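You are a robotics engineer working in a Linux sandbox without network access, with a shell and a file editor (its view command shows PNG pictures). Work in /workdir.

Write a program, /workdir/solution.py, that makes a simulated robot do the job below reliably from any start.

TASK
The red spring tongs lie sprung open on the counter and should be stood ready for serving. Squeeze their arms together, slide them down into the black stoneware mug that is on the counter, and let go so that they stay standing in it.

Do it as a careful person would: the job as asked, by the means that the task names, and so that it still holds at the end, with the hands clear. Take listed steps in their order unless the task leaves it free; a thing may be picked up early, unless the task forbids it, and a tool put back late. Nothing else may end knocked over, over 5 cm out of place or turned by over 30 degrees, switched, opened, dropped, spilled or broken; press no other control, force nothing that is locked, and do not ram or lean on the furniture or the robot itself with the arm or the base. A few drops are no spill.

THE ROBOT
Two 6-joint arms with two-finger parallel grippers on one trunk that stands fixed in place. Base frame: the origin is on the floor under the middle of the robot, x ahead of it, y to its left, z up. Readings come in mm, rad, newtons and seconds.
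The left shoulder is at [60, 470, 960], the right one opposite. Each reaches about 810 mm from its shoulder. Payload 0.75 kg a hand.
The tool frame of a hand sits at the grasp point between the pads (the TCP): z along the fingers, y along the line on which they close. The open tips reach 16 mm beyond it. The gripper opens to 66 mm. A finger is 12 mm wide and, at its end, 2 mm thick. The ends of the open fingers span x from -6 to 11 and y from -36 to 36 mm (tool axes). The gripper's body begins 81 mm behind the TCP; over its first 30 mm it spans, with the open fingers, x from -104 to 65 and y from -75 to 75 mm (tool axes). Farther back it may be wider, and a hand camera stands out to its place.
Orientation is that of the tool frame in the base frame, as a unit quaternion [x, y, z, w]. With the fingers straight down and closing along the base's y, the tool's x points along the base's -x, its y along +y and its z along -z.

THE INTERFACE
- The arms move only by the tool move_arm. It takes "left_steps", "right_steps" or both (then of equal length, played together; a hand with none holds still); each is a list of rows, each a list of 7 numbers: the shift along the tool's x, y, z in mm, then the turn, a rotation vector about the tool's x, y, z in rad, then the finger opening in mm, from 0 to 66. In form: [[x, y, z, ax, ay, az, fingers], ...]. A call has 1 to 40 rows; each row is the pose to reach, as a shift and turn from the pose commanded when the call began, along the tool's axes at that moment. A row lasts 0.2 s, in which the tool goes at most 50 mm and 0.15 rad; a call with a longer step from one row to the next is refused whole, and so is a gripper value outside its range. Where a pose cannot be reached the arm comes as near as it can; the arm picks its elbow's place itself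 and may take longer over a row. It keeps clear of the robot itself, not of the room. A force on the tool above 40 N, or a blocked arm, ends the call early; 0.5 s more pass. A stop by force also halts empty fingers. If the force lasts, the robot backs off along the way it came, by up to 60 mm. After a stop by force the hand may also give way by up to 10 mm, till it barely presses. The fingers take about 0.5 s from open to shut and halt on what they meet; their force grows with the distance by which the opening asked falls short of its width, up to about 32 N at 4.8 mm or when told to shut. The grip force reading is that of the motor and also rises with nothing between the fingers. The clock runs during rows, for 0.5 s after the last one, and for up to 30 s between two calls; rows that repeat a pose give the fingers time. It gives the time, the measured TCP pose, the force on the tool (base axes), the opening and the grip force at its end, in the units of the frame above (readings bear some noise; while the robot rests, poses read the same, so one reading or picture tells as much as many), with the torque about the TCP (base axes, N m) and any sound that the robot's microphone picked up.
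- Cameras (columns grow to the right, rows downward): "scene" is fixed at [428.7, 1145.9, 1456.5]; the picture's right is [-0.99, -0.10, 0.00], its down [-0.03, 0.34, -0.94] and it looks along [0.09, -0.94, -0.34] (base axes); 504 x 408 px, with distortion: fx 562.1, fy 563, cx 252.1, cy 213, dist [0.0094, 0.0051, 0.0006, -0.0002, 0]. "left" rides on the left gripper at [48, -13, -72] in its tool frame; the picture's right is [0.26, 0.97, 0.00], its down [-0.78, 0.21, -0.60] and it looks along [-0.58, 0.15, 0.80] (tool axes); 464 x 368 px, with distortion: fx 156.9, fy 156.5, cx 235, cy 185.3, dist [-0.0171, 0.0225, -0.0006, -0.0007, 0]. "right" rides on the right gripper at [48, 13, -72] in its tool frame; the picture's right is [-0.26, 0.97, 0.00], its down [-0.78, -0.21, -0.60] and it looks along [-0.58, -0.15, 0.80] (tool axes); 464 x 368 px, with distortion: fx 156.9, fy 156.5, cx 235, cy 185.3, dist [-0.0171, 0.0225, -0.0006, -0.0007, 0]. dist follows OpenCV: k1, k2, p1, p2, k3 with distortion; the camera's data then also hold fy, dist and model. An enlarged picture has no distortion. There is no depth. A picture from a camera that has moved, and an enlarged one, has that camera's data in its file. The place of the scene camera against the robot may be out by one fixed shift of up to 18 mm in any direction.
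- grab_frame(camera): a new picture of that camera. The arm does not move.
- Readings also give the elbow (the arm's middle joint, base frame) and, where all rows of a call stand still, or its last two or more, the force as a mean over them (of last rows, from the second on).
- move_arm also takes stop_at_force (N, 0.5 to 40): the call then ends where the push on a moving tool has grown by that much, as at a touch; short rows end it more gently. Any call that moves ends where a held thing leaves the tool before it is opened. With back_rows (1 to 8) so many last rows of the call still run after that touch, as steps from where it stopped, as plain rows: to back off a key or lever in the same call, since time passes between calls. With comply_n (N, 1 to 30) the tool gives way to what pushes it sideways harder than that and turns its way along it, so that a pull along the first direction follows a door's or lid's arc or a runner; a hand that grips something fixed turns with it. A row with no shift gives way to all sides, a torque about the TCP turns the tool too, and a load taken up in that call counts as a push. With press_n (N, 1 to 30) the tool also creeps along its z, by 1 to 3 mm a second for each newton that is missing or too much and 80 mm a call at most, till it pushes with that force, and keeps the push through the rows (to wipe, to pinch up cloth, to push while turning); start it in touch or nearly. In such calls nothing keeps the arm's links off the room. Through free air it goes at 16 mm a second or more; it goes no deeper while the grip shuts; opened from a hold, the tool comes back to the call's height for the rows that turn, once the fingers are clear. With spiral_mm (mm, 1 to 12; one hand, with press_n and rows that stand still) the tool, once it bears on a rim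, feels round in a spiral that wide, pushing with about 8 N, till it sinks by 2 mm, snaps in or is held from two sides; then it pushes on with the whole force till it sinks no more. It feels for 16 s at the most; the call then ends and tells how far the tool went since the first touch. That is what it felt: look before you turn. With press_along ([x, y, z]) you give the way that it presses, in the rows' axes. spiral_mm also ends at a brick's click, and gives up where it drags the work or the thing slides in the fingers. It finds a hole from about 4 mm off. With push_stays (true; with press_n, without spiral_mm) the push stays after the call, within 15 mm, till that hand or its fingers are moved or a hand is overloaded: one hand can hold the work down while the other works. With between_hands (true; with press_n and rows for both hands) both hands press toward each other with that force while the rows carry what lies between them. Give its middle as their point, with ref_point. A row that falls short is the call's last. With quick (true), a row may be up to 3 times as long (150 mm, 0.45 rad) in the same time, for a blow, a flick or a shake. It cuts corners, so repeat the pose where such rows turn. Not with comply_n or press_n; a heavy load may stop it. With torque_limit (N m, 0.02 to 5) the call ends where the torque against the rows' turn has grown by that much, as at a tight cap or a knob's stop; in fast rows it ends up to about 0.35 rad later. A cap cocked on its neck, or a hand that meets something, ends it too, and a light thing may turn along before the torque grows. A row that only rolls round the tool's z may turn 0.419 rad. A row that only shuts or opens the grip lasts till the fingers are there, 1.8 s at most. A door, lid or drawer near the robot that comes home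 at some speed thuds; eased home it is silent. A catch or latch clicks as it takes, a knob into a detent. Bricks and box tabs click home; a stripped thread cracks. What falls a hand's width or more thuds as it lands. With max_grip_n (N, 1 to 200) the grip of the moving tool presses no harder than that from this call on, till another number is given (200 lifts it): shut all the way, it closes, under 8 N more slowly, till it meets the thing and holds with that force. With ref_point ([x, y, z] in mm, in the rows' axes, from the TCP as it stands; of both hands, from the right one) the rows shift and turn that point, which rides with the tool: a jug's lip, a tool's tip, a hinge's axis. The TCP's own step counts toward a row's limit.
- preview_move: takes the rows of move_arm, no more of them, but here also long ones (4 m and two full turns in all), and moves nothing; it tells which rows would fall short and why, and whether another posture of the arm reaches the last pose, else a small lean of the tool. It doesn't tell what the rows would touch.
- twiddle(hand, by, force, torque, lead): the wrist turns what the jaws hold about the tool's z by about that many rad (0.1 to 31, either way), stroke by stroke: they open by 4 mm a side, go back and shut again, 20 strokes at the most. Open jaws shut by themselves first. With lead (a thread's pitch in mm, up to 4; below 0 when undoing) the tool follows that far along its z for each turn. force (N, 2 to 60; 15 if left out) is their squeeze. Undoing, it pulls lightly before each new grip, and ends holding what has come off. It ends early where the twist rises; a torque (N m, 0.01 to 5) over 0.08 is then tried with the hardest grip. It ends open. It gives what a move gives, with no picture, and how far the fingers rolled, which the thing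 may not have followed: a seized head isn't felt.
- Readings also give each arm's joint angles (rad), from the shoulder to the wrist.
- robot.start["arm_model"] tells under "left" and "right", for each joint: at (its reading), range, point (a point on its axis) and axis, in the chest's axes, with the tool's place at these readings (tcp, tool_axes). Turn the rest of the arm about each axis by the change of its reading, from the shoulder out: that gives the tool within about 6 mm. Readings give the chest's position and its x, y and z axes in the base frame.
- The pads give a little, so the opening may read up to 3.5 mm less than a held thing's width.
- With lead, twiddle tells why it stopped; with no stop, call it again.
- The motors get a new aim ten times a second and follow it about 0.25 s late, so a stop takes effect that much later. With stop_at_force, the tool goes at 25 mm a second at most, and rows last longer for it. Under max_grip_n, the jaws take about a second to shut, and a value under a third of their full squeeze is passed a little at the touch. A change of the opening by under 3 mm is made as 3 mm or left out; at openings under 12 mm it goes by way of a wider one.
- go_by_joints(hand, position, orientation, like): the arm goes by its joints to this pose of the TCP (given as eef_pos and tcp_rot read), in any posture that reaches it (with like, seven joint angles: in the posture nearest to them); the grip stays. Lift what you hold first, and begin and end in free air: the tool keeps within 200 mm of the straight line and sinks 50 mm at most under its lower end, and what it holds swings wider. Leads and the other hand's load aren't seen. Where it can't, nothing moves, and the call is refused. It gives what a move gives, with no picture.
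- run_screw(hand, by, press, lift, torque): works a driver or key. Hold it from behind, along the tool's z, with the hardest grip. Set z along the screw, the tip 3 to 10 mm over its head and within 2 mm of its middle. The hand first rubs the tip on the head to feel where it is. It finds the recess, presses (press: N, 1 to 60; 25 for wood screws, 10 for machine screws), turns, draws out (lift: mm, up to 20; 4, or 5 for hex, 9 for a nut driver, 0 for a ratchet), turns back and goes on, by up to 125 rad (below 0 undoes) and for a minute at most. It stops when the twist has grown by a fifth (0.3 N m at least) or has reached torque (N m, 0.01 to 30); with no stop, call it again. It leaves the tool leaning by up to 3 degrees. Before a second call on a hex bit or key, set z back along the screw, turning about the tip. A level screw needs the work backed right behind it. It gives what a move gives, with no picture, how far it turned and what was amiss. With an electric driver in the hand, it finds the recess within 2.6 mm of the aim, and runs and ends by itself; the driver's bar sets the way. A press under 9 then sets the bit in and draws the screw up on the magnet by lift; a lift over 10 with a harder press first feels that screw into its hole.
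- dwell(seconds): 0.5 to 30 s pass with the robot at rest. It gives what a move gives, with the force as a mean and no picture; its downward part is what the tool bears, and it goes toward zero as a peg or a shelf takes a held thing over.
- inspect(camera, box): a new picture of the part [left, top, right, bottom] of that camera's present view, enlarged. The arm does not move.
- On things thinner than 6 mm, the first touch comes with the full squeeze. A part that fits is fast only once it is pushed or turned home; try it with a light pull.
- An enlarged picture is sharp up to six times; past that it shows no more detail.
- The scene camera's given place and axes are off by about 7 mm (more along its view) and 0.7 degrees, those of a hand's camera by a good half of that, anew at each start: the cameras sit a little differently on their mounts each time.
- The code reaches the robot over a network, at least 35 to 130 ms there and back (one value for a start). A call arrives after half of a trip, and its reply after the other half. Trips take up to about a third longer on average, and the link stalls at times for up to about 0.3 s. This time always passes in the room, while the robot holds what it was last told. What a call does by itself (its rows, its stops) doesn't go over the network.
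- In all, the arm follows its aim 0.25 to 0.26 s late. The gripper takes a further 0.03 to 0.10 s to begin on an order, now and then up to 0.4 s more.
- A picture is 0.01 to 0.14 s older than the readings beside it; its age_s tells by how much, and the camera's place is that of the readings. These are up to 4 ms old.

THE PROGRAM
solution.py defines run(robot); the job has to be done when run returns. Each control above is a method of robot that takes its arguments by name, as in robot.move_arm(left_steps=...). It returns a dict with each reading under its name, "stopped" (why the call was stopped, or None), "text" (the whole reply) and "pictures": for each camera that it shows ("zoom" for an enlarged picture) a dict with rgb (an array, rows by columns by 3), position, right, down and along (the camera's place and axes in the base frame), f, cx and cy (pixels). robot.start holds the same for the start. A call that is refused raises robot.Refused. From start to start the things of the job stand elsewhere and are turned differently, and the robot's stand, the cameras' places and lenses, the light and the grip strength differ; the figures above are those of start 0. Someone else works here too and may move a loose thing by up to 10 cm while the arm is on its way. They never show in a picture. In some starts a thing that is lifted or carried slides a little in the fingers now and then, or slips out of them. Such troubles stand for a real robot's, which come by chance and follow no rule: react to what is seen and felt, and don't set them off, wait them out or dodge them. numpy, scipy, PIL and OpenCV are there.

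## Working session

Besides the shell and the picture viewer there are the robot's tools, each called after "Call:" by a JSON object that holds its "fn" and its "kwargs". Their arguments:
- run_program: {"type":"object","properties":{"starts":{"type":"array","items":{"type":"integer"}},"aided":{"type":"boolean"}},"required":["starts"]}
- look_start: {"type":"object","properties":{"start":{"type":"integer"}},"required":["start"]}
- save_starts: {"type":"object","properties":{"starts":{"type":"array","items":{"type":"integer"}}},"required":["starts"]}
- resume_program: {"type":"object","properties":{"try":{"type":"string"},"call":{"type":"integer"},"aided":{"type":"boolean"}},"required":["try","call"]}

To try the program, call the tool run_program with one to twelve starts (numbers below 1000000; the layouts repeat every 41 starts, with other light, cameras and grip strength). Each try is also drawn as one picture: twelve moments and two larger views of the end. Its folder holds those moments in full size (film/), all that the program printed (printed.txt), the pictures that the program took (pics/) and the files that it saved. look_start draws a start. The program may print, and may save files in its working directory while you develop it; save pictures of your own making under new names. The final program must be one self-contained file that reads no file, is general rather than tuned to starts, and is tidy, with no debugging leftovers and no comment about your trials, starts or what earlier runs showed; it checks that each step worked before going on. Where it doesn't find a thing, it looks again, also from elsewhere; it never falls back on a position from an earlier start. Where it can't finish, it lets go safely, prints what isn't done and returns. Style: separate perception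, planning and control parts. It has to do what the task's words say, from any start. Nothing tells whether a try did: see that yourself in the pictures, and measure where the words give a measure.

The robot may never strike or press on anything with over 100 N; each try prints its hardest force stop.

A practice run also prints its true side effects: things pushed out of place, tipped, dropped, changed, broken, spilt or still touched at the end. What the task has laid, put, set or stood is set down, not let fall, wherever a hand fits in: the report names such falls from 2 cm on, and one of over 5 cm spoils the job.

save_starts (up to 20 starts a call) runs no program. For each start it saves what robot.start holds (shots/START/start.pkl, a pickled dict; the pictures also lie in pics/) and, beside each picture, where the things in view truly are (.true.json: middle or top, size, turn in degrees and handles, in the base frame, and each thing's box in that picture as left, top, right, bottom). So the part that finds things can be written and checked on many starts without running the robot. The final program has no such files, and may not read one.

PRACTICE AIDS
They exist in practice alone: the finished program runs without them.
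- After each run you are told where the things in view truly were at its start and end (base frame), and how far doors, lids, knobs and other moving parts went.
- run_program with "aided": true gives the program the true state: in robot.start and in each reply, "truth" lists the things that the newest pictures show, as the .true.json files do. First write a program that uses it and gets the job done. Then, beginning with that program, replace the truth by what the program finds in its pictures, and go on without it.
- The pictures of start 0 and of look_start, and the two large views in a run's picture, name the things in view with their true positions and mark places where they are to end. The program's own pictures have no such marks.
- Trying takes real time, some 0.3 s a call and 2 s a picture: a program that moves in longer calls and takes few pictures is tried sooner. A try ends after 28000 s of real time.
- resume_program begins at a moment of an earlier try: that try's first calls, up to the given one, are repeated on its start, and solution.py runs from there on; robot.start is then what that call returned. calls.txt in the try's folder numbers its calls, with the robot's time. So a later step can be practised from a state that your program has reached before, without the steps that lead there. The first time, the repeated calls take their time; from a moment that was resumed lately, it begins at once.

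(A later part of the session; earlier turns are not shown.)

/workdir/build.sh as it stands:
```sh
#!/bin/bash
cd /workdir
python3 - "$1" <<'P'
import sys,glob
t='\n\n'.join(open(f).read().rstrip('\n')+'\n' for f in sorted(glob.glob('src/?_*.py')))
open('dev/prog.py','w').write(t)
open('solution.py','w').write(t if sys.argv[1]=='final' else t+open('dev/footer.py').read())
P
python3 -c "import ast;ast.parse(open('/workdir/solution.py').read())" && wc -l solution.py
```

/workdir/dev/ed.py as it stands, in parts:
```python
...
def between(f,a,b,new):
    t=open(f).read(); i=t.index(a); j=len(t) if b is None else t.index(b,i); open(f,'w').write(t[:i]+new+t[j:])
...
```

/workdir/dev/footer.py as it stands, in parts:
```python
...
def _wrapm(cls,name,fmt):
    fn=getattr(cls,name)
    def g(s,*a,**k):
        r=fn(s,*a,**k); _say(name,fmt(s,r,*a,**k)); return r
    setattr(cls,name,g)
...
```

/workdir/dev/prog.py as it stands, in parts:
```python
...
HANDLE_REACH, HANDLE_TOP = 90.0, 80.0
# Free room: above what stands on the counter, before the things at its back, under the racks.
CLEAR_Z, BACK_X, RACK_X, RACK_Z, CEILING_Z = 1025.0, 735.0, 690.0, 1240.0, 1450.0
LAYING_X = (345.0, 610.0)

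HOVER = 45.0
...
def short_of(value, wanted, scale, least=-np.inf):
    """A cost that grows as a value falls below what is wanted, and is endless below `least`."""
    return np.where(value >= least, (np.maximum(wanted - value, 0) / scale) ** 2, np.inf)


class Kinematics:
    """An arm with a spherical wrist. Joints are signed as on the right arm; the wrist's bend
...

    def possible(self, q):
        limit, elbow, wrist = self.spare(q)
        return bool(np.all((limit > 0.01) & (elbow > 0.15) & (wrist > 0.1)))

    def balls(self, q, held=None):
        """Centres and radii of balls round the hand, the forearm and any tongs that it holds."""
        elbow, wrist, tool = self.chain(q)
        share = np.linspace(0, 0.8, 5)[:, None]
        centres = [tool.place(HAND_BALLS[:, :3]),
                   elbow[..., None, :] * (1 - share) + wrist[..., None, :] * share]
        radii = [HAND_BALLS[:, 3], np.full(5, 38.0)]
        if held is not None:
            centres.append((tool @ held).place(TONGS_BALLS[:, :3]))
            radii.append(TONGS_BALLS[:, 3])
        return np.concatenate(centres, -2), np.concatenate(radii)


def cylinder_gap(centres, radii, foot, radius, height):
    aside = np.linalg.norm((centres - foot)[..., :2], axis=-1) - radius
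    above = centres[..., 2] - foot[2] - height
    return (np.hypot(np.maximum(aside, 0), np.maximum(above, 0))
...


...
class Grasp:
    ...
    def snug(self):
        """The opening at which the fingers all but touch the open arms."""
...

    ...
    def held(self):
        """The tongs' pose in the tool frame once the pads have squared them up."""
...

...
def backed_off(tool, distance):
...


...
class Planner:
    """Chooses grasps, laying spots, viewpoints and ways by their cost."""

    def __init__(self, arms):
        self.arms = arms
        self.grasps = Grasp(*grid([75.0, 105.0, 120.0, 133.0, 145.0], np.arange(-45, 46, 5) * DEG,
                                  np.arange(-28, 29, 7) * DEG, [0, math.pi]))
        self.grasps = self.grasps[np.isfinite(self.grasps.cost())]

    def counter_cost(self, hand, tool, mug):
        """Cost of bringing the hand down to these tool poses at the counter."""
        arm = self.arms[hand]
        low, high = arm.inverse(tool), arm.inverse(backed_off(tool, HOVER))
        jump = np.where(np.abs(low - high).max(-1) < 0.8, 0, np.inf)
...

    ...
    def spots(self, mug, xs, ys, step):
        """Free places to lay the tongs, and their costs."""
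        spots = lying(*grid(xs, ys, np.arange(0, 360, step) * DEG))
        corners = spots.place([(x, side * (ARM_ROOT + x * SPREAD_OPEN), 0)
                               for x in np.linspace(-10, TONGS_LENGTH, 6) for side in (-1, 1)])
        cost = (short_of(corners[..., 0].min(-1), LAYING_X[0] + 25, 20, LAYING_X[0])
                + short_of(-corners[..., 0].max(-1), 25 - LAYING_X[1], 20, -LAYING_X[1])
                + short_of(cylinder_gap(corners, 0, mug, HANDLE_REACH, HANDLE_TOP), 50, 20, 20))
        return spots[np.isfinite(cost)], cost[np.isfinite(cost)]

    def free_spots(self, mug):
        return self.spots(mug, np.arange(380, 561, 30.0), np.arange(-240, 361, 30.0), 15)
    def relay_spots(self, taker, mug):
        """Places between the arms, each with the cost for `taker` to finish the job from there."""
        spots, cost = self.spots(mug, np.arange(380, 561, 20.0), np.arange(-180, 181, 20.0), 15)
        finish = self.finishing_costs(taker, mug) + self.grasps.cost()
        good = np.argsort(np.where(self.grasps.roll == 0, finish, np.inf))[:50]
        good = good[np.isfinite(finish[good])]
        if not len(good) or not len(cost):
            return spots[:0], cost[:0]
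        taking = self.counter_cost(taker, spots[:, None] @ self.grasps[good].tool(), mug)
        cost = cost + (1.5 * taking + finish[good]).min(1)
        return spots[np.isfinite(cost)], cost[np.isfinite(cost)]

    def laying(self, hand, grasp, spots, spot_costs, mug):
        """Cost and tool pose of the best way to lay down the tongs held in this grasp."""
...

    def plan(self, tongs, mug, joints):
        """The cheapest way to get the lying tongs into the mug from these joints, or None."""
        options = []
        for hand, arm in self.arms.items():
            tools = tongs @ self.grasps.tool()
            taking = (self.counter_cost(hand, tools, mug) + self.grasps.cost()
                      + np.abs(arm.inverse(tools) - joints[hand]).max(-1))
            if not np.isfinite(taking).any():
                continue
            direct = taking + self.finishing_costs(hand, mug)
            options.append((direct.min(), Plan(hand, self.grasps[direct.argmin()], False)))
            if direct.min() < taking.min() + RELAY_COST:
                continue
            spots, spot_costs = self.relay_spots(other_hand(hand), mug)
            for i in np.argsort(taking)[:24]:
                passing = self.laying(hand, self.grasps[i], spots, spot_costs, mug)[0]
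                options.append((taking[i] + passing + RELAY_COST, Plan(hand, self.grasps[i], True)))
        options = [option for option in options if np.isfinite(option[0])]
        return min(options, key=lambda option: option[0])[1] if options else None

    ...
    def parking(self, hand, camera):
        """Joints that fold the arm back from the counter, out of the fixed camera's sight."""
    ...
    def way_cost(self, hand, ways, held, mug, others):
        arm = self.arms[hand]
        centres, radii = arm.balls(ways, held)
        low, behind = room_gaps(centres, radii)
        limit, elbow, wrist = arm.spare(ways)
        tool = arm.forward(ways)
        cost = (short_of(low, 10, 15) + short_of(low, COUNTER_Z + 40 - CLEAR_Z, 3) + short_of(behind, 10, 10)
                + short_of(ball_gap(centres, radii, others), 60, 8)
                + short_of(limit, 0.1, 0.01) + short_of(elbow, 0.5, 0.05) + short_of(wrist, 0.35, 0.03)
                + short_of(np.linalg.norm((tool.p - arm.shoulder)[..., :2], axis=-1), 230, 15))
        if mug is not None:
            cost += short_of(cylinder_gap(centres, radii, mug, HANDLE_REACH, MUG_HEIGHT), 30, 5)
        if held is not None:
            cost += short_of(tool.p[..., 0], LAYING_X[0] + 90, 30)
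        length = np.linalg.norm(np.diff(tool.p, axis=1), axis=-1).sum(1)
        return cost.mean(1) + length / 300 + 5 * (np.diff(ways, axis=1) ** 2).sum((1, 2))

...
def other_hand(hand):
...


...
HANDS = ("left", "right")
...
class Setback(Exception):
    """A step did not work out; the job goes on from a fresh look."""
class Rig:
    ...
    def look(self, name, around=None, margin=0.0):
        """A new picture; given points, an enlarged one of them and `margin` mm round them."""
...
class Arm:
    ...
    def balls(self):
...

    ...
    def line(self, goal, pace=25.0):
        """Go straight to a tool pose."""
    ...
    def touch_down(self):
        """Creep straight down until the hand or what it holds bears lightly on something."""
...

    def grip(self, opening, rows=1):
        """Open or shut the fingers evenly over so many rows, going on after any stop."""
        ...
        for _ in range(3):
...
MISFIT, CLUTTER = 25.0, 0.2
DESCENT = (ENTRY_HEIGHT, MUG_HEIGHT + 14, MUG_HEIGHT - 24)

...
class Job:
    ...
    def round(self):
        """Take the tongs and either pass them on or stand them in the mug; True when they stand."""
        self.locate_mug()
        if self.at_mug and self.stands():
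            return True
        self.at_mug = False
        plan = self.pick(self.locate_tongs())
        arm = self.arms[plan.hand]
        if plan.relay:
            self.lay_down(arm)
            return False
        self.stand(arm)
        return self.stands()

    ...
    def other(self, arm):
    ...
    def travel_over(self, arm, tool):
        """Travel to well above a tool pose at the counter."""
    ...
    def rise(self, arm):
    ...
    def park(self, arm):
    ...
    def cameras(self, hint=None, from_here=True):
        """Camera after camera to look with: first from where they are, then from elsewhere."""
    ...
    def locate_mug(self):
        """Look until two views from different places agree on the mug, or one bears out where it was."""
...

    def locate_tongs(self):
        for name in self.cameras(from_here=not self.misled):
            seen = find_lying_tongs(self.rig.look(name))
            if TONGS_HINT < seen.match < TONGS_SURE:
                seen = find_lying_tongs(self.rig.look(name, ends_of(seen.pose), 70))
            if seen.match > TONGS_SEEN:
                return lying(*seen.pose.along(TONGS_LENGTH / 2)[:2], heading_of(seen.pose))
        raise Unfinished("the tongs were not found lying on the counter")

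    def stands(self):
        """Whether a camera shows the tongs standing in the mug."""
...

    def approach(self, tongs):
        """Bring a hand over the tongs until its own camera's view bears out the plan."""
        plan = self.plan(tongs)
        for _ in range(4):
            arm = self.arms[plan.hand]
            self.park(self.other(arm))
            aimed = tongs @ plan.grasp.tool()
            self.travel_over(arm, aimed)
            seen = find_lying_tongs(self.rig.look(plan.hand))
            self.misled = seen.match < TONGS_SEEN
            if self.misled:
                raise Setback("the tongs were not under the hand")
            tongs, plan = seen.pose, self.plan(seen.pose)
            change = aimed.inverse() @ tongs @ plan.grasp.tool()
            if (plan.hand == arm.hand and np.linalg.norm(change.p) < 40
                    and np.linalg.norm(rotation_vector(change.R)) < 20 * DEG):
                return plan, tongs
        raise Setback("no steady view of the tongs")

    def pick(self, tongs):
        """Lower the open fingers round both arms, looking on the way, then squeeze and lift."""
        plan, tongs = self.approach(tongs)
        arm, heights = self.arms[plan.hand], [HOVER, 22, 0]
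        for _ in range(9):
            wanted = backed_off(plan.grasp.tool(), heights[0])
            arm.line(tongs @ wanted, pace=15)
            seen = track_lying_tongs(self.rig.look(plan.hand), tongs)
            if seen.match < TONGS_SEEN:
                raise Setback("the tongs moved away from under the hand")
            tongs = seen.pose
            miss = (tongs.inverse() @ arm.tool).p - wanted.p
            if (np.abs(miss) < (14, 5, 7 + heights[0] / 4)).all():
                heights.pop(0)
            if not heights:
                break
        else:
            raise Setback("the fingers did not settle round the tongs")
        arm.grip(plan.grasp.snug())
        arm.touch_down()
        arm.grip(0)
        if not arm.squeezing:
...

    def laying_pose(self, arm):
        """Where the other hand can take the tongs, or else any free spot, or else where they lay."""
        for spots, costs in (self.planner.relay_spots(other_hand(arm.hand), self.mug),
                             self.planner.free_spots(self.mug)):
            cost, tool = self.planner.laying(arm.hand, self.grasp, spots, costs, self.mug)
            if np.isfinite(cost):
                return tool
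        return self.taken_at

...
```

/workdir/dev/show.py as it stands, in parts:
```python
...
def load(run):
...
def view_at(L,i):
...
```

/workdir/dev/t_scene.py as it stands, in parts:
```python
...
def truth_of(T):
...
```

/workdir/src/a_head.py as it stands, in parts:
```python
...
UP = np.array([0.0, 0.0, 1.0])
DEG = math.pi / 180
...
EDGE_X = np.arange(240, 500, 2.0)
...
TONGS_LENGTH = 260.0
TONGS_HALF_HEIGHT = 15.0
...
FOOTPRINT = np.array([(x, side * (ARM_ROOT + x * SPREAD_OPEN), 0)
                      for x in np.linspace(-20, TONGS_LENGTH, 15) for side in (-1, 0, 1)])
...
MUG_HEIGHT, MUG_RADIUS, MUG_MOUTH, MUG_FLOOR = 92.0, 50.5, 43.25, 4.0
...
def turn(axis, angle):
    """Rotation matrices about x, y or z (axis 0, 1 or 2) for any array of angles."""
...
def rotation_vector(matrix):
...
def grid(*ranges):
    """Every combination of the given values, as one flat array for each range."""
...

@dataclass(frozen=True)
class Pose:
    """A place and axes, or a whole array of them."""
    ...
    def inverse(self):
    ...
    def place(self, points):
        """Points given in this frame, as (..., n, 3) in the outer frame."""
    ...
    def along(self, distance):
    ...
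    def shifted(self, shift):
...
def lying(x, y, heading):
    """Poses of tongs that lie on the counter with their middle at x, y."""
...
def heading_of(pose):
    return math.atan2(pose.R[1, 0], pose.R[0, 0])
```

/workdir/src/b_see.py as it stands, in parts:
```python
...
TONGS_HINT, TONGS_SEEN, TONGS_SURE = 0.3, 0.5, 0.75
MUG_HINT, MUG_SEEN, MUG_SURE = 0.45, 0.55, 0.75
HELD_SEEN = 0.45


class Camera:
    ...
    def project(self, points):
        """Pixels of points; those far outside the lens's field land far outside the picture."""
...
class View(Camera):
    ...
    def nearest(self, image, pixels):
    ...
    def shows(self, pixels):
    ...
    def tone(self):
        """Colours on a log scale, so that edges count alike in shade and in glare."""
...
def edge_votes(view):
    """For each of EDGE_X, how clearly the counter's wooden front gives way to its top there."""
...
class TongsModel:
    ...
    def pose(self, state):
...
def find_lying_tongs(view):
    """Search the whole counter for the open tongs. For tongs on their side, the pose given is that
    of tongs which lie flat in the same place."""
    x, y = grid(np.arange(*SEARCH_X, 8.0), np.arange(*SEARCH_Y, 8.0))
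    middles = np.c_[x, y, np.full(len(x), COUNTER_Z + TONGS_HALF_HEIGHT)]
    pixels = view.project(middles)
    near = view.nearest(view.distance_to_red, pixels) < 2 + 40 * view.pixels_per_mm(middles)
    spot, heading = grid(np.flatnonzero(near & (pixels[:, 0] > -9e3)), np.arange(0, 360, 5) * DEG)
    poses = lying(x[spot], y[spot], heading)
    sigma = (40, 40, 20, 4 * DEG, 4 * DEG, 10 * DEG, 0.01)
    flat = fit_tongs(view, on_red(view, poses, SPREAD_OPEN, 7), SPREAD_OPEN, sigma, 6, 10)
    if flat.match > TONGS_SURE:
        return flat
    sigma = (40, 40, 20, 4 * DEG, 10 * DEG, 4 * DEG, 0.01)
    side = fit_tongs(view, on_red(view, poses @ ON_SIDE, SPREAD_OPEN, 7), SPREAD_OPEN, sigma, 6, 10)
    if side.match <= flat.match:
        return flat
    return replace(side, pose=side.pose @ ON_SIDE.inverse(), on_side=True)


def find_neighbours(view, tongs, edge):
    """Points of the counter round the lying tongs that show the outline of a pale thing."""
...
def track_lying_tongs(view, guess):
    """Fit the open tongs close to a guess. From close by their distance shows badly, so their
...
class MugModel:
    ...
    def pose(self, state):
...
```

```bash
cd /workdir; ./build.sh dev; cd dev; cat t_scene.py | head -40; cat t_front.py; cat t_pale.py; cat t_hazard.py
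```

```text
1690 solution.py
import sys,pickle,json,time
exec(open('prog.py').read())
def truth_of(T):
    T={t['name']:t for t in T}; m=tg=None
    if 'fat mug' in T: m=np.array(T['fat mug']['top'])-[0,0,4]
    elif 'stoneware mug' in T:
        y=np.radians(T['stoneware mug']['yaw']); m=np.array(T['stoneware mug']['centre'])-17*np.array([np.cos(y),np.sin(y),0]); m[2]=920
    if 'tongs' in T and 'handles' in T['tongs']:
        t=T['tongs']; R=turn(2,np.radians(t['yaw'])); tg=Pose(np.array(t['handles'][0])-R[:,0]*93.5,R)
    return tg,m
def draw(v,tg=None,mg=None,k=1):
    im=cv2.resize(np.clip(v.rgb[:,:,::-1],0,255).astype(np.uint8),None,fx=k,fy=k,interpolation=cv2.INTER_CUBIC)
    c=cv2.resize(v.clear,None,fx=k,fy=k)>0.5; im[cv2.morphologyEx(c.astype(np.uint8),cv2.MORPH_GRADIENT,np.ones((2,2)))>0]=(255,128,0)
    def dots(P,col):
        for u in v.project(P):
            if abs(u).max()<3000: cv2.circle(im,(int((u[0]+.5)*k),int((u[1]+.5)*k)),0,col,-1)
    if tg is not None and tg.pose is not None:
        pl,_,_=TongsModel(tg.pose,tg.spread).outline(v,np.zeros(7)); dots(pl(np.zeros(7)),(0,255,0))
    if mg is not None and mg.pose is not None:
        P,_=MugModel.contour(mg.pose.inverse().place([v.eye]),48); dots(mg.pose.place(P[0]),(0,255,255))
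    return im
def sheet(ims,name,n=4,size=(504,408)):
    ims=[cv2.resize(i,size) if i.shape[:2]!=size[::-1] else i for i in ims]
    while len(ims)%n: ims.append(ims[0]*0)
    cv2.imwrite(name,np.vstack([np.hstack(ims[k:k+n]) for k in range(0,len(ims),n)]))
if __name__=='__main__':
    ims=[]
    for i in range(31):
        s=pickle.load(open(f'../shots/{i}/start.pkl','rb'))
        tg,m=truth_of(sum([json.load(open(f'../shots/{i}/pics/000_{c}.true.json'))['things'] for c in ('scene','left','right')],[]))
        v=View(s['pictures']['scene']); t0=time.time(); a=find_lying_tongs(v); t1=time.time(); b=find_mug(v); t2=time.time()
        ta='none' if a.pose is None else f"{a.match:.2f} {np.round(a.pose.along(130)-tg.along(130))} {wrapped(heading_of(a.pose)-heading_of(tg))/DEG:.0f} sp {a.spread:.3f}"
        tb='none' if b.pose is None else f"{b.match:.2f} {np.round(b.pose.p-m)} dark {mouth_darkness(v,b.pose.p[None])[0]:.2f}"
        print(i,'tongs',ta,'| mug',tb,f'{t1-t0:.1f} {t2-t1:.1f}')
        ims.append(draw(v,a,b))
    for k in range(3): sheet(ims[k*12:k*12+12],f'../sheet{k}.png')
from show import *
import glob
back={0,2,5,12,14,20,22}; out=''
def go(i,s):
    v=0; n=0
    for c in ('left','right','scene'):
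        f=[]
        if c!='scene':
            t=Pose(np.array(s[c+'_eef_pos']),Rotation.from_quat(s[c+'_tcp_rot']).as_matrix()); f=[t.place((FINGER+(0,33,0))*(1,sd,1)) for sd in (-1,1)]
        v=v+edge_votes(View(s['pictures'][c],f))
    return f'{i}:{EDGE_X[v.argmax()]-50*(i%41 in back):.0f}/{v.max():.1f} '
for d in glob.glob('../shots/*/start.pkl'): out+=go(int(d.split('/')[2]),pickle.load(open(d,'rb')))
for d in glob.glob('../runs/01[45]_start[45]?/log.pkl'): out+=go(int(d.split('start')[1][:2]),pickle.load(open(d,'rb'))[0][2])
print(out)
from show import *
import glob,os
from t_hazard import cloud,cards
ims=[]
for d in sorted(glob.glob('../runs/01[1-5]_*')):
    run=os.path.basename(d); L=pickle.load(open(d+'/log.pkl','rb')); out=''; c=cloud(*cards[int(run.split('start')[1])%41])
    for i,(nm,k,o) in enumerate(L):
        f=[x for x in o.get('fits',[]) if x[0]=='find_lying_tongs']
        if not f or f[0][2] is None or f[0][3]<.5 or nm!='grab_frame' or k['camera']=='scene': continue
        v=view_at(L,i); tg=Pose(*f[0][2])
        if v.eye[2]>1200: continue
        p=find_neighbours(v,tg,330+50*(int(run.split("start")[1])%41 in (0,2,5,12,14,20,22))); arms=tg.place([(x,sd*(6.3+x*.113),0) for x in range(-20,261,10) for sd in(-1,1)])
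        g=lambda p:np.linalg.norm((p[:,None]-arms)[...,:2],axis=-1).min() if len(p) else 999
        if g(p)<90 or g(c)<70:
            out+=f' {i}: n{len(p)} seen {g(p):.0f} true {g(c):.0f};'
            im=np.ascontiguousarray(draw(v,None,None))
            for q in v.project(p).astype(int): cv2.circle(im,tuple(q.tolist()),1,(0,0,255),-1)
            cv2.putText(im,f'{run} {i} {g(p):.0f}/{g(c):.0f}',(5,15),0,0.5,(0,255,0),1); ims.append((g(p),im))
    if out: print(run,out)
sheet([x[1] for x in sorted(ims,key=lambda x:x[0])[:12]],'../m.png',4,(464,374))
from t_scene import *
from multiprocessing import Pool
cards=pickle.load(open('cards.pkl','rb'))
def cloud(c,yaw):
    u,h,s=grid(np.linspace(-35,35,11),np.linspace(0,1,13),[-1,1])
    return Pose(np.array([c[0],c[1],920.]),turn(2,yaw*DEG)).place(np.c_[u,s*30*(1-h),96*h])
def gap(c,r,pts): return (np.linalg.norm(c.reshape(-1,len(r),1,3)-pts,axis=-1).min(-1)-r).min()
def one(i):
    rng=np.random.default_rng(i); res=[]
    s=pickle.load(open(f'../shots/{i}/start.pkl','rb'))
    tg0,m=truth_of(sum([json.load(open(f'../shots/{i}/pics/000_{c}.true.json'))['things'] for c in ('scene','left','right')],[]))
    P=Planner({h:Kinematics(s['arm_model'][h],np.array(s['chest position'])) for h in HANDS})
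    J={h:P.parking(h,np.array(s['pictures']['scene']['position'])) for h in HANDS}; pts=cloud(*cards[i])
    for k in range(40):
        a=rng.uniform(0,6.283); d=rng.uniform(55,100)*np.array([np.cos(a),np.sin(a),0])
        tg=tg0 if k==0 else lying(*(tg0.along(130)+d)[:2],heading_of(tg0)+rng.uniform(-38,38)*DEG)
        arms=tg.place([(x,sd*(6.3+x*.113),0) for x in range(-20,261,10) for sd in(-1,1)])
        if np.linalg.norm((arms-m)[:,:2],axis=1).min()<55 or arms[:,0].min()<315: continue
        g0=gap(arms,np.full(len(arms),3.),pts)
        if g0<1: continue
        if g0>140: res.append((i,k,g0,999,999,999)); continue
        inner=tg.place([(x,f*(6.3+x*.113),0) for x in range(0,261,5) for f in np.linspace(-1,1,9)])
        g1=gap(inner,np.full(len(inner),3.),pts)
        p=P.plan(tg,m,J)
        if p is None: print('NONE',i,k); continue
        tool=tg@p.grasp.tool(); A=P.arms[p.hand]
        g2=min(gap(backed_off(tool,b).place(HAND_BALLS[:,:3]),HAND_BALLS[:,3],pts) for b in (0,22,45))
        up=P.lifted(p.hand,tool,105,m,p.grasp.held()); sh=(up.p-tool.p)*np.linspace(0,1,8)[:,None]
        ax=tg.place([(x,0,0) for x in range(-20,261,10)])
        g3=gap(ax[None]+sh[:,None],np.full(len(ax),12.),pts)
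        res.append((i,k,g0,g1,g2,g3))
    return res
if __name__=='__main__':
    R=np.array(sum(Pool(4).map(one,range(31)),[]))
    np.save('haz.npy',R); N=R[R[:,1]>0]; print('unmoved'); print(R[(R[:,1]==0)&(R[:,2]<140)].round())
    print(len(N),'near<20',(N[:,2]<20).sum(),'pinch',(N[:,3]<2).sum(),'hand<0',(N[:,4]<0).sum(),'hand<10',(N[:,4]<10).sum(),'lift<0',(N[:,5]<0).sum(),'lift<10',(N[:,5]<10).sum())
```

```bash
cd /workdir/dev; python3 t_front.py; python3 t_pale.py
```

```text
3:338/2.9 23:332/1.8 8:322/1.3 5:334/1.5 17:326/2.0 26:324/1.6 27:326/2.7 21:350/1.4 9:344/2.3 2:324/0.9 11:316/1.9 25:328/2.5 13:346/1.8 6:328/0.8 14:328/1.8 19:362/1.3 29:332/1.8 30:352/1.2 24:340/1.6 7:338/2.1 0:328/1.6 22:318/1.7 20:334/0.9 10:312/0.8 18:332/1.5 15:326/2.1 12:320/1.0 16:340/2.3 4:330/1.7 1:340/1.3 28:328/1.3 55:336/1.1 46:336/1.2 47:332/0.8 45:340/1.3 41:328/2.0 48:336/1.8 44:334/2.5 49:324/1.2 42:330/1.3 54:326/2.2 43:320/1.3 
011_start11  8: n0 seen 999 true 30;
011_start5  7: n52 seen 63 true 77;
011_start9  17: n17 seen 31 true 207; 34: n29 seen 31 true 171;
012_start2  17: n18 seen 67 true 61;
013_start14  9: n32 seen 61 true 48;
013_start16  7: n33 seen 87 true 83; 9: n21 seen 86 true 82;
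013_start2  17: n18 seen 67 true 61; 31: n12 seen 54 true 154;
014_start22  7: n64 seen 52 true 58; 15: n112 seen 17 true 18;
014_start24  7: n4 seen 84 true 76;
014_start42  17: n16 seen 81 true 82;
015_start43  7: n31 seen 64 true 62;
015_start49  30: n1 seen 5 true 101;
015_start55  7: n22 seen 65 true 46;
```

```bash
cd /workdir; python3 - <<'P'
import sys; sys.path.insert(0,'/workdir/dev'); from ed import *
between(B,'def find_neighbours','def track_lying_tongs','''def find_neighbours(view, tongs, edge):
    """Points of the counter round the lying tongs that show the outline of a pale thing."""
    around = grid(np.arange(-80, TONGS_LENGTH + 81, 4), np.arange(-108, 109, 4), [-TONGS_HALF_HEIGHT])
    points = tongs.place(np.c_[tuple(around)])
    points = points[view.shows(view.project(points)) & (points[:, 0] > edge + 60)]
    patch = np.ones((7, 7), np.uint8)
    clear = cv2.erode(view.clear, patch, iterations=3) > 0
    light = cv2.morphologyEx(view.tone.min(-1), cv2.MORPH_OPEN, patch)
    dark = cv2.erode(np.where(clear, view.tone.max(-1), np.inf).astype(np.float32), patch)
    points = points[view.nearest(light - dark, view.project(points)) > 0.5]
    return points[(np.linalg.norm(points[:, None] - points, axis=-1) < 15).sum(1) > 3]


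''')
P
./build.sh dev; cd dev; python3 t_pale.py
```

```text
1692 solution.py
011_start11  8: n0 seen 999 true 30;
011_start5  7: n36 seen 65 true 77;
012_start2  17: n0 seen 999 true 61;
013_start14  9: n32 seen 61 true 48;
013_start16  7: n33 seen 87 true 83; 9: n21 seen 86 true 82;
013_start2  17: n0 seen 999 true 61;
014_start22  7: n64 seen 52 true 58; 15: n112 seen 17 true 18;
014_start42  17: n16 seen 81 true 82;
015_start43  7: n17 seen 68 true 62;
015_start55  7: n22 seen 65 true 46;
```

```bash
cd /workdir; cp -r src src_bak4; python3 - <<'P'
import sys; sys.path.insert(0,'/workdir/dev'); from ed import *
sub(C,'''CLEAR_Z, BACK_X, RACK_X, RACK_Z, CEILING_Z = 1025.0, 735.0, 690.0, 1240.0, 1450.0
LAYING_X = (345.0, 610.0)
''','''CLEAR_Z, BACK_X, RACK_X, RACK_Z, CEILING_Z = 1025.0, 735.0, 690.0, 1240.0, 1450.0
LAYING_X = 610.0
''')
sub(C,'''    """Chooses grasps, laying spots, viewpoints and ways by their cost."""

    def __init__(self, arms):
        self.arms = arms
''','''    """Chooses grasps, laying spots, viewpoints and ways by their cost; `edge` is the x at which
    the counter begins."""

    def __init__(self, arms):
        self.arms, self.edge = arms, None
''')
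between(C,'''        corners = spots.place([(x, side''','''        return spots[np.isfinite(cost)], cost[np.isfinite(cost)]

    def free_spots''','''        outline = spots.place(FOOTPRINT)
        cost = (short_of(outline[..., 0].min(-1) - self.edge, 50, 20, 15)
                + short_of(LAYING_X - outline[..., 0].max(-1), 25, 20, 0)
                + short_of(cylinder_gap(outline, 0, mug, HANDLE_REACH, HANDLE_TOP), 50, 20, 20))
''')
sub(C,'''    def plan(self, tongs, mug, joints):''','''    def sliding(self, hand, tool, tongs, shifts, mug, neighbours):
        """The best of these shifts, in the lying tongs' axes, for a hand that drags them along."""
        stages = shifts[:, None] @ tongs.R.T * (1, 1, 0) * np.array([[0.5], [1]])
        outline = tongs.shifted(stages).place(FOOTPRINT)
        cost = (np.minimum(self.counter_cost(hand, tool.shifted(stages), mug), 100)
                + short_of(outline[..., 0].min(-1) - self.edge, 20, 5)
                + short_of(cylinder_gap(outline, 0, mug, HANDLE_REACH, HANDLE_TOP), 10, 10)
                + short_of(neighbour_gap(outline, neighbours), 40, 3))
        return tool.shifted(stages[cost.sum(1).argmin(), -1])

    def plan(self, tongs, mug, joints):''')
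sub(C,'short_of(tool.p[..., 0], LAYING_X[0] + 90, 30)','short_of(tool.p[..., 0] - self.edge, 105, 30)')
sub(C,'''@dataclass(frozen=True)
class Grasp:''','''def neighbour_gap(outline, neighbours):
    """Least distance, seen from above, from the points of an outline to those of other things."""
    gaps = np.linalg.norm((outline[..., None, :] - neighbours)[..., :2], axis=-1)
    return gaps.min((-1, -2), initial=np.inf)


@dataclass(frozen=True)
class Grasp:''')
between(C,'    def possible(self, q):','    def balls(self, q','')
sub(B,'HELD_SEEN = 0.45\n','HELD_SEEN, EDGE_SEEN = 0.45, 0.7\n')
sub(E,'''        self.locate_mug()
        if self.at_mug and self.stands():''','''        self.locate_mug()
        if self.planner.edge is None:
            self.planner.edge = self.locate_edge()
        if self.at_mug and self.stands():''')
sub(E,'''    def locate_tongs(self):''','''    def locate_edge(self):
        """Where the counter begins; if no view shows that, it is trusted only from the mug on."""
        votes = np.zeros(len(EDGE_X))
        for number, name in enumerate(islice(self.cameras(), 9)):
            votes += edge_votes(self.rig.look(name))
            if number >= 2 and votes.max() > EDGE_SEEN:
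                return min(EDGE_X[votes.argmax()], self.mug[0])
        return self.mug[0] - MUG_RADIUS

    def locate_tongs(self):''')
between(E,'    def approach(self, tongs):','    def laying_pose','''    def approach(self, tongs):
        """Bring a hand over the tongs until its own camera's view bears out the plan.
        Gives the plan, the tongs as seen and what lies close to them."""
        plan = self.plan(tongs)
        for _ in range(4):
            arm = self.arms[plan.hand]
            self.park(self.other(arm))
            aimed = tongs @ plan.grasp.tool()
            self.travel_over(arm, aimed)
            view = self.rig.look(plan.hand)
            seen = find_lying_tongs(view)
            self.misled = seen.match < TONGS_SEEN
            if self.misled:
                raise Setback("the tongs were not under the hand")
            tongs, plan = seen.pose, self.plan(seen.pose)
            change = aimed.inverse() @ tongs @ plan.grasp.tool()
            if (plan.hand == arm.hand and np.linalg.norm(change.p) < 40
                    and np.linalg.norm(rotation_vector(change.R)) < 20 * DEG):
                return plan, seen, find_neighbours(view, tongs, self.planner.edge)
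        raise Setback("no steady view of the tongs")

    def pick(self, tongs):
        """Squeeze both arms of the tongs together, away from anything they might catch, and lift."""
        plan, seen, neighbours = self.approach(tongs)
        arm, grasp = self.arms[plan.hand], plan.grasp
        if seen.on_side:
            self.lay_flat(arm, grasp, seen.pose, neighbours)
            raise Setback("the tongs lay on their side")
        tongs = self.straddle(arm, grasp, seen.pose)
        arm.grip(grasp.snug())
        arm.touch_down()
        if neighbour_gap(tongs.place(FOOTPRINT), neighbours) < CROWDED:
            arm.grip(grasp.snug() - 12)
            arm.line(self.planner.sliding(arm.hand, arm.tool.shifted(3 * UP), tongs, ASIDE,
                                          self.mug, neighbours), pace=8)
        arm.grip(0)
        if not arm.squeezing:
            raise Setback("the fingers did not close on both arms of the tongs")
        self.grasp, self.taken_at, arm.held = grasp, arm.tool, grasp.held()
        self.rise(arm)
        return plan

    def straddle(self, arm, grasp, tongs):
        """Lower the open fingers round both arms, looking on the way; gives the tongs as last seen."""
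        heights = [HOVER, 22, 0]
        for _ in range(9):
            wanted = backed_off(grasp.tool(), heights[0])
            arm.line(tongs @ wanted, pace=15)
            seen = track_lying_tongs(self.rig.look(arm.hand), tongs)
            if seen.match < TONGS_SEEN:
                raise Setback("the tongs moved away from under the hand")
            tongs = seen.pose
            miss = (tongs.inverse() @ arm.tool).p - wanted.p
            if (np.abs(miss) < (14, 5, 7 + heights[0] / 4)).all():
                heights.pop(0)
            if not heights:
                return tongs
        raise Setback("the fingers did not settle round the tongs")

    def lay_flat(self, arm, grasp, tongs, neighbours):
        """Roll tongs that rest on one arm over onto both, with a push on the upper arm."""
        tool = (tongs @ grasp.tool()).shifted(10 * UP)
        arm.line(backed_off(tool, HOVER), pace=15)
        arm.line(tool, pace=15)
        arm.line(self.planner.sliding(arm.hand, tool, tongs, ACROSS, self.mug, neighbours), pace=8)

''')
sub(E,'''DESCENT = (''','''# Tongs that lie nearer than CROWDED to another thing are first slid aside.
CROWDED = 25.0
ASIDE = 45 * turn(2, np.arange(0, 360, 30) * DEG)[..., 0]
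ACROSS = np.array([(0, -65.0, 0), (0, 65.0, 0)])
DESCENT = (''')
with open(F,'a') as f: f.write('''_wrapm(Job,'locate_edge',lambda s,r:f"{r}")
_wrapm(Job,'approach',lambda s,r,*a:f"on_side {r[1].on_side} neighbours {len(r[2])} gap {neighbour_gap(r[1].pose.place(FOOTPRINT),r[2]):.0f}")
_wrapm(Planner,'sliding',lambda s,r,hand,tool,*a:f"{(r.p-tool.p).round()}")
''')
P
./build.sh dev; cd dev; cat > t_side.py <<'P'
from show import *
ims=[]
for run in ('015_start46','015_start54'):
    L=load(run); T={}
    for i,(nm,k,o) in enumerate(L):
        for t in o.get('truth',[]) or []: T[t['name']]=t
        f=[x for x in o.get('fits',[]) if x[0]=='find_lying_tongs']
        if not f: continue
        v=view_at(L,i); s=find_lying_tongs(v)
        print(run,i,k['camera'],nm[:4],f'old {f[0][3]:.2f} new {s.match:.2f}',s.on_side,None if s.pose is None else (s.pose.along(130).round(),round(heading_of(s.pose)/DEG)), T['tongs'].get('centre'),T['tongs'].get('tilt'),T['tongs'].get('yaw'))
        if i>60: break
P
python3 t_side.py
```

```text
1742 solution.py
015_start46 6 scene grab old 0.80 new 0.80 False (array([574., 148., 935.]), 28) [550.0, 160.0, 935.0] 0 27.0
015_start46 9 left grab old 0.93 new 0.93 False (array([546., 152., 934.]), 31) [550.0, 160.0, 935.0] 0 27.0
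015_start46 26 scene grab old 0.30 new 0.87 True (array([554., -16., 930.]), -7) [535.0, -10.0, 928.0] 90 -5.0
015_start46 27 left grab old 0.00 new 0.03 True (array([502.,  45., 934.]), 134) [535.0, -10.0, 928.0] 90 -5.0
015_start46 28 right grab old 0.00 new 0.05 True (array([506., -66., 940.]), -135) [535.0, -10.0, 928.0] 90 -5.0
015_start46 30 left grab old 0.62 new 0.83 True (array([524.,  -1., 929.]), -2) [535.0, -10.0, 928.0] 90 -5.0
015_start46 31 left insp old 0.53 new 0.79 True (array([524.,   0., 930.]), -2) [535.0, -10.0, 928.0] 90 -5.0
015_start46 34 right grab old 0.27 new 0.59 True (array([530., -16., 938.]), -7) [535.0, -10.0, 928.0] 90 -5.0
015_start46 39 left grab old 0.59 new 0.85 True (array([524.,  -2., 927.]), -1) [535.0, -10.0, 928.0] 90 -5.0
015_start46 40 left insp old 0.51 new 0.83 True (array([523.,  -0., 929.]), -2) [535.0, -10.0, 928.0] 90 -5.0
015_start46 43 right grab old 0.24 new 0.75 True (array([531., -16., 938.]), -7) [535.0, -10.0, 928.0] 90 -5.0
015_start46 48 left grab old 0.63 new 0.86 True (array([523.,  -1., 928.]), -2) [535.0, -10.0, 928.0] 90 -5.0
015_start46 49 left insp old 0.50 new 0.81 True (array([523.,  -0., 929.]), -2) [535.0, -10.0, 928.0] 90 -5.0
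015_start46 50 scene grab old 0.31 new 0.83 True (array([553., -17., 930.]), -7) [535.0, -10.0, 928.0] 90 -5.0
015_start46 51 scene insp old 0.22 new 0.81 True (array([554., -11., 933.]), -4) [535.0, -10.0, 928.0] 90 -5.0
015_start46 54 right grab old 0.60 new 0.88 True (array([528., -16., 934.]), -6) [535.0, -10.0, 928.0] 90 -5.0
015_start46 55 right insp old 0.50 new 0.79 True (array([529., -16., 936.]), -6) [535.0, -10.0, 928.0] 90 -5.0
015_start46 56 scene grab old 0.29 new 0.86 True (array([554., -10., 933.]), -3) [535.0, -10.0, 928.0] 90 -5.0
015_start46 59 left grab old 0.68 new 0.84 True (array([530., -14., 938.]), 0) [535.0, -10.0, 928.0] 90 -5.0
015_start46 60 left insp old 0.49 new 0.80 True (array([531., -15., 937.]), 0) [535.0, -10.0, 928.0] 90 -5.0
015_start46 61 scene grab old 0.32 new 0.85 True (array([554., -12., 932.]), -4) [535.0, -10.0, 928.0] 90 -5.0
015_start54 8 scene grab old 0.80 new 0.80 False (array([467.,  59., 943.]), 39) [447.0, 99.0, 935.0] 0 40.0
015_start54 10 left grab old 0.88 new 0.88 False (array([471., 106., 938.]), 40) [447.0, 99.0, 935.0] 0 40.0
015_start54 12 left grab old 0.88 new 0.88 False (array([470., 108., 941.]), 39) [447.0, 99.0, 935.0] 0 40.0
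015_start54 34 scene grab old 0.27 new 0.83 True (array([469.,  16., 934.]), 28) [459.0, 72.0, 957.0] 90 31.0
015_start54 35 left grab old 0.72 new 0.96 True (array([435., 114., 925.]), 30) [459.0, 72.0, 957.0] 90 31.0
015_start54 36 left grab old 0.71 new 0.89 True (array([435., 114., 925.]), 30) [459.0, 72.0, 957.0] 90 31.0
015_start54 38 left grab old 0.31 new 0.82 True (array([466.,  88., 935.]), 31) [459.0, 72.0, 957.0] 90 31.0
015_start54 43 left grab old 0.65 new 0.82 True (array([463.,  99., 916.]), 30) [459.0, 72.0, 957.0] 90 31.0
015_start54 44 left insp old 0.51 new 0.77 True (array([463.,  99., 918.]), 31) [459.0, 72.0, 957.0] 90 31.0
015_start54 46 left grab old 0.24 new 0.59 True (array([462.,  86., 937.]), 31) [459.0, 72.0, 957.0] 90 31.0
015_start54 51 left grab old 0.62 new 0.81 True (array([461., 100., 918.]), 31) [459.0, 72.0, 957.0] 90 31.0
015_start54 52 left insp old 0.52 new 0.79 True (array([463.,  99., 917.]), 31) [459.0, 72.0, 957.0] 90 31.0
015_start54 54 left grab old 0.28 new 0.60 True (array([461.,  86., 939.]), 31) [459.0, 72.0, 957.0] 90 31.0
015_start54 59 left grab old 0.66 new 0.83 True (array([462.,  99., 916.]), 31) [459.0, 72.0, 957.0] 90 31.0
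015_start54 60 left insp old 0.53 new 0.78 True (array([463., 100., 917.]), 30) [459.0, 72.0, 957.0] 90 31.0
015_start54 62 left grab old 0.23 new 0.58 True (array([461.,  85., 938.]), 31) [459.0, 72.0, 957.0] 90 31.0
```

```bash
cd /workdir; python3 - <<'P'
import sys; sys.path.insert(0,'/workdir/dev'); from ed import *
sub(B,"sigma = (40, 40, 20, 4 * DEG, 10 * DEG, 4 * DEG, 0.01)","sigma = (40, 40, 4, 4 * DEG, 10 * DEG, 4 * DEG, 0.01)")
P
./build.sh dev; cd dev; python3 t_side.py | cut -c1-130 | awk 'NR%3==0'; cat > t_flat.py <<'P'
from show import *
import glob,os
from multiprocessing import Pool
def one(d):
    L=pickle.load(open(d+'/log.pkl','rb')); out=[]
    for i,(nm,k,o) in enumerate(L):
        f=[x for x in o.get('fits',[]) if x[0]=='find_lying_tongs']
        if not f or f[0][3]>0.76: continue
        s=find_lying_tongs(view_at(L,i))
        if s.on_side and s.match>0.3: out.append(f'{os.path.basename(d)} {i} {k["camera"]} {nm[:4]} old {f[0][3]:.2f} side {s.match:.2f}')
    return out
if __name__=='__main__':
    for o in Pool(4).map(one,sorted(glob.glob('../runs/01[0-4]_*'))): 
        for x in o: print(x)
P
python3 t_flat.py; cat t_nudge.py
```

```text
1742 solution.py
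015_start46 26 scene grab old 0.30 new 0.86 True (array([554.,  -8., 934.]), -4) [535.0, -10.0, 928.0] 90 -5.0
015_start46 30 left grab old 0.62 new 0.86 True (array([522.,   3., 933.]), -3) [535.0, -10.0, 928.0] 90 -5.0
015_start46 39 left grab old 0.59 new 0.86 True (array([522.,   3., 933.]), -3) [535.0, -10.0, 928.0] 90 -5.0
015_start46 48 left grab old 0.63 new 0.85 True (array([521.,   4., 933.]), -3) [535.0, -10.0, 928.0] 90 -5.0
015_start46 51 scene insp old 0.22 new 0.81 True (array([554., -10., 933.]), -4) [535.0, -10.0, 928.0] 90 -5.0
015_start46 56 scene grab old 0.29 new 0.85 True (array([554.,  -8., 934.]), -3) [535.0, -10.0, 928.0] 90 -5.0
015_start46 61 scene grab old 0.32 new 0.85 True (array([553.,  -9., 933.]), -4) [535.0, -10.0, 928.0] 90 -5.0
015_start54 12 left grab old 0.88 new 0.88 False (array([470., 108., 941.]), 39) [447.0, 99.0, 935.0] 0 40.0
015_start54 36 left grab old 0.71 new 0.91 True (array([428., 123., 934.]), 29) [459.0, 72.0, 957.0] 90 31.0
015_start54 44 left insp old 0.51 new 0.67 True (array([456., 107., 930.]), 34) [459.0, 72.0, 957.0] 90 31.0
015_start54 52 left insp old 0.52 new 0.63 True (array([456., 107., 931.]), 34) [459.0, 72.0, 957.0] 90 31.0
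015_start54 60 left insp old 0.53 new 0.63 True (array([456., 108., 931.]), 34) [459.0, 72.0, 957.0] 90 31.0
from t_scene import *
rng=np.random.default_rng(int(sys.argv[1])); bad=0; n=0; rolls=[]
for i in range(31):
    s=pickle.load(open(f'../shots/{i}/start.pkl','rb'))
    tg0,m0=truth_of(sum([json.load(open(f'../shots/{i}/pics/000_{c}.true.json'))['things'] for c in ('scene','left','right')],[]))
    P=Planner({h:Kinematics(s['arm_model'][h],np.array(s['chest position'])) for h in HANDS})
    J={h:P.parking(h,np.array(s['pictures']['scene']['position'])) for h in HANDS}; out=f'{i} {tg0.along(130)[:2].round()} h{heading_of(tg0)/DEG:.0f} sh{P.arms["left"].shoulder[:2].round()}'
    for k in range(5):
        a=rng.uniform(0,6.283); d=rng.uniform(50,100)*np.array([np.cos(a),np.sin(a),0]); tg=tg0; m=m0
        if k==0: pass
        elif sys.argv[2]=='mug': m=m0+d
        else: tg=lying(*(tg0.along(130)+d)[:2],heading_of(tg0)+rng.uniform(-20,20)*DEG)
        c=tg.place([(x,0,0) for x in range(0,261,20)])
        if np.linalg.norm((c-m)[:,:2],axis=1).min()<80 or c[:,0].min()<325: continue
        p=P.plan(tg,m,J); n+=1
        if p is None: bad+=1; out+=f' NONE{(m if sys.argv[2]=="mug" else tg.along(130))[:2].round()}'
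        else: out+=f' {p.hand[0]}{"R" if p.relay else ""}:s{p.grasp.station:.0f}p{p.grasp.pitch/DEG:.0f}r{p.grasp.roll/DEG:.0f}'
    print(out,flush=True)
print(bad,n)
```

```bash
cd /workdir; python3 - <<'P'
import sys; sys.path.insert(0,'/workdir/dev'); from ed import *
sub(B,"sigma = (40, 40, 4, 4 * DEG, 10 * DEG, 4 * DEG, 0.01)","sigma = (40, 40, 15, 4 * DEG, 10 * DEG, 4 * DEG, 0.01)")
sub(A,'''    return math.atan2(pose.R[1, 0], pose.R[0, 0])
''','''    return math.atan2(pose.R[1, 0], pose.R[0, 0])


def on_counter(tongs):
    """The nearest pose of tongs that lie flat on the counter."""
    return lying(*tongs.along(TONGS_LENGTH / 2)[:2], heading_of(tongs))
''')
sub(E,"return lying(*seen.pose.along(TONGS_LENGTH / 2)[:2], heading_of(seen.pose))","return on_counter(seen.pose)")
sub(E,"self.lay_flat(arm, grasp, seen.pose, neighbours)","self.lay_flat(arm, grasp, on_counter(seen.pose), neighbours)")
P
./build.sh dev; cd dev; cat > t_relay.py <<'P'
from t_scene import *
from multiprocessing import Pool
back={0,2,5,12,14,20,22}
def one(i):
    s=pickle.load(open(f'../shots/{i}/start.pkl','rb'))
    tg0,m=truth_of(sum([json.load(open(f'../shots/{i}/pics/000_{c}.true.json'))['things'] for c in ('scene','left','right')],[]))
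    P=Planner({h:Kinematics(s['arm_model'][h],np.array(s['chest position'])) for h in HANDS})
    J={h:P.parking(h,np.array(s['pictures']['scene']['position'])) for h in HANDS}; out=f'{i}{"B" if i in back else ""} mug{m[:2].round()}'
    for e in (-18,0,32):
        P.edge=330+50*(i in back)+e; tg=tg0; out+=' |'
        for leg in range(4):
            p=P.plan(tg,m,J)
            if p is None: out+='NONE'; break
            g=p.grasp; out+=f' {p.hand[0]}'
            if not p.relay: break
            c,tool=P.laying(p.hand,g,*P.relay_spots(other_hand(p.hand),m),m); tg=on_counter(tool@g.held()); f=tg.place(FOOTPRINT)[:,0]
            out+=f'(c{c:.0f} x{f.min()-315-50*(i in back):.0f}..{f.max():.0f})'
    return out
if __name__=='__main__':
    for o in Pool(4).map(one,range(31)):
        if '(' in o or 'NONE' in o: print(o)
P
python3 t_relay.py
```

```text
1747 solution.py
0B mug[ 729. -130.] | l(c17 x12..488) r | l(c19 x32..508) r |NONE
5B mug[ 636. -109.] | l(c9 x12..488) r | l(c13 x32..508) r |NONE
7 mug[ 504. -153.] | l(c1 x42..468) r | l(c1 x62..488) r | l(c4 x62..488) r
10 mug[ 623. -121.] | l(c1 x49..436) r | l(c2 x49..436) r | l(c3 x89..476) r
11 mug[ 533. -188.] | l(c1 x42..468) r | l(c1 x62..488) r | l(c2 x82..508) r
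12B mug[ 705. -159.] | l(c9 x12..488) r | l(c12 x32..508) r | l(c21 x72..548) r
15 mug[ 598. -184.] | l(c3 x42..468) r | l(c4 x42..468) r | l(c7 x82..508) r
16 mug[ 499. -176.] | l(c2 x42..468) r | l(c4 x42..468) r | l(c6 x82..508) r
23 mug[ 505. -151.] | l(c1 x42..468) r | l(c1 x62..488) r | l(c4 x62..488) r
24 mug[ 458. -159.] | l(c2 x42..468) r | l | l
25 mug[ 514. -192.] | l(c1 x42..468) r | l(c1 x62..488) r | l(c2 x82..508) r
30 mug[ 574. -102.] | l(c3 x42..468) r | l(c4 x42..468) r | l(c7 x82..508) r
```

```bash
cd /workdir; python3 - <<'P'
import sys; sys.path.insert(0,'/workdir/dev'); from ed import *
sub(C,'''        cost = (short_of(outline[..., 0].min(-1) - self.edge, 50, 20, 15)
''','''        inside = outline[..., 0].min(-1) - self.edge
        cost = (short_of(inside, 50, 20) + short_of(inside, 25, 5, -15)
''')
sub(C,"spots, cost = self.spots(mug, np.arange(380, 561, 20.0), np.arange(-180, 181, 20.0), 15)",
 "spots, cost = self.spots(mug, np.r_[380:460:10.0, 460:561:20], np.arange(-180, 181, 20.0), 15)")
P
./build.sh dev; cd dev; time python3 t_relay.py
```

```text
1748 solution.py
0B mug[ 729. -130.] | l(c16 x22..498) r | l(c19 x39..475) r | l(c37 x59..495) r
5B mug[ 636. -109.] | l(c10 x22..498) r | l(c14 x39..475) r | l(c42 x49..485) r
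7 mug[ 504. -153.] | l(c1 x42..468) r | l(c1 x52..478) r | l(c4 x72..498) r
10 mug[ 623. -121.] | l(c1 x39..426) r | l(c2 x59..446) r | l(c3 x89..476) r
11 mug[ 533. -188.] | l(c0 x39..426) r | l(c1 x62..488) r | l(c2 x82..508) r
12B mug[ 705. -159.] | l(c9 x22..498) r | l(c13 x39..475) r | l(c21 x72..548) r
15 mug[ 598. -184.] | l(c2 x32..458) r | l(c4 x52..478) r | l(c7 x82..508) r
16 mug[ 499. -176.] | l(c2 x32..458) r | l(c4 x42..468) r | l(c6 x82..508) r
23 mug[ 505. -151.] | l(c1 x42..468) r | l(c1 x52..478) r | l(c4 x72..498) r
24 mug[ 458. -159.] | l(c2 x32..458) r | l | l
25 mug[ 514. -192.] | l(c1 x39..426) r | l(c1 x62..488) r | l(c2 x82..508) r
30 mug[ 574. -102.] | l(c3 x32..458) r | l(c4 x52..478) r | l(c7 x82..508) r
real	0m36.526s
user	1m8.963s
sys	0m2.589s
```

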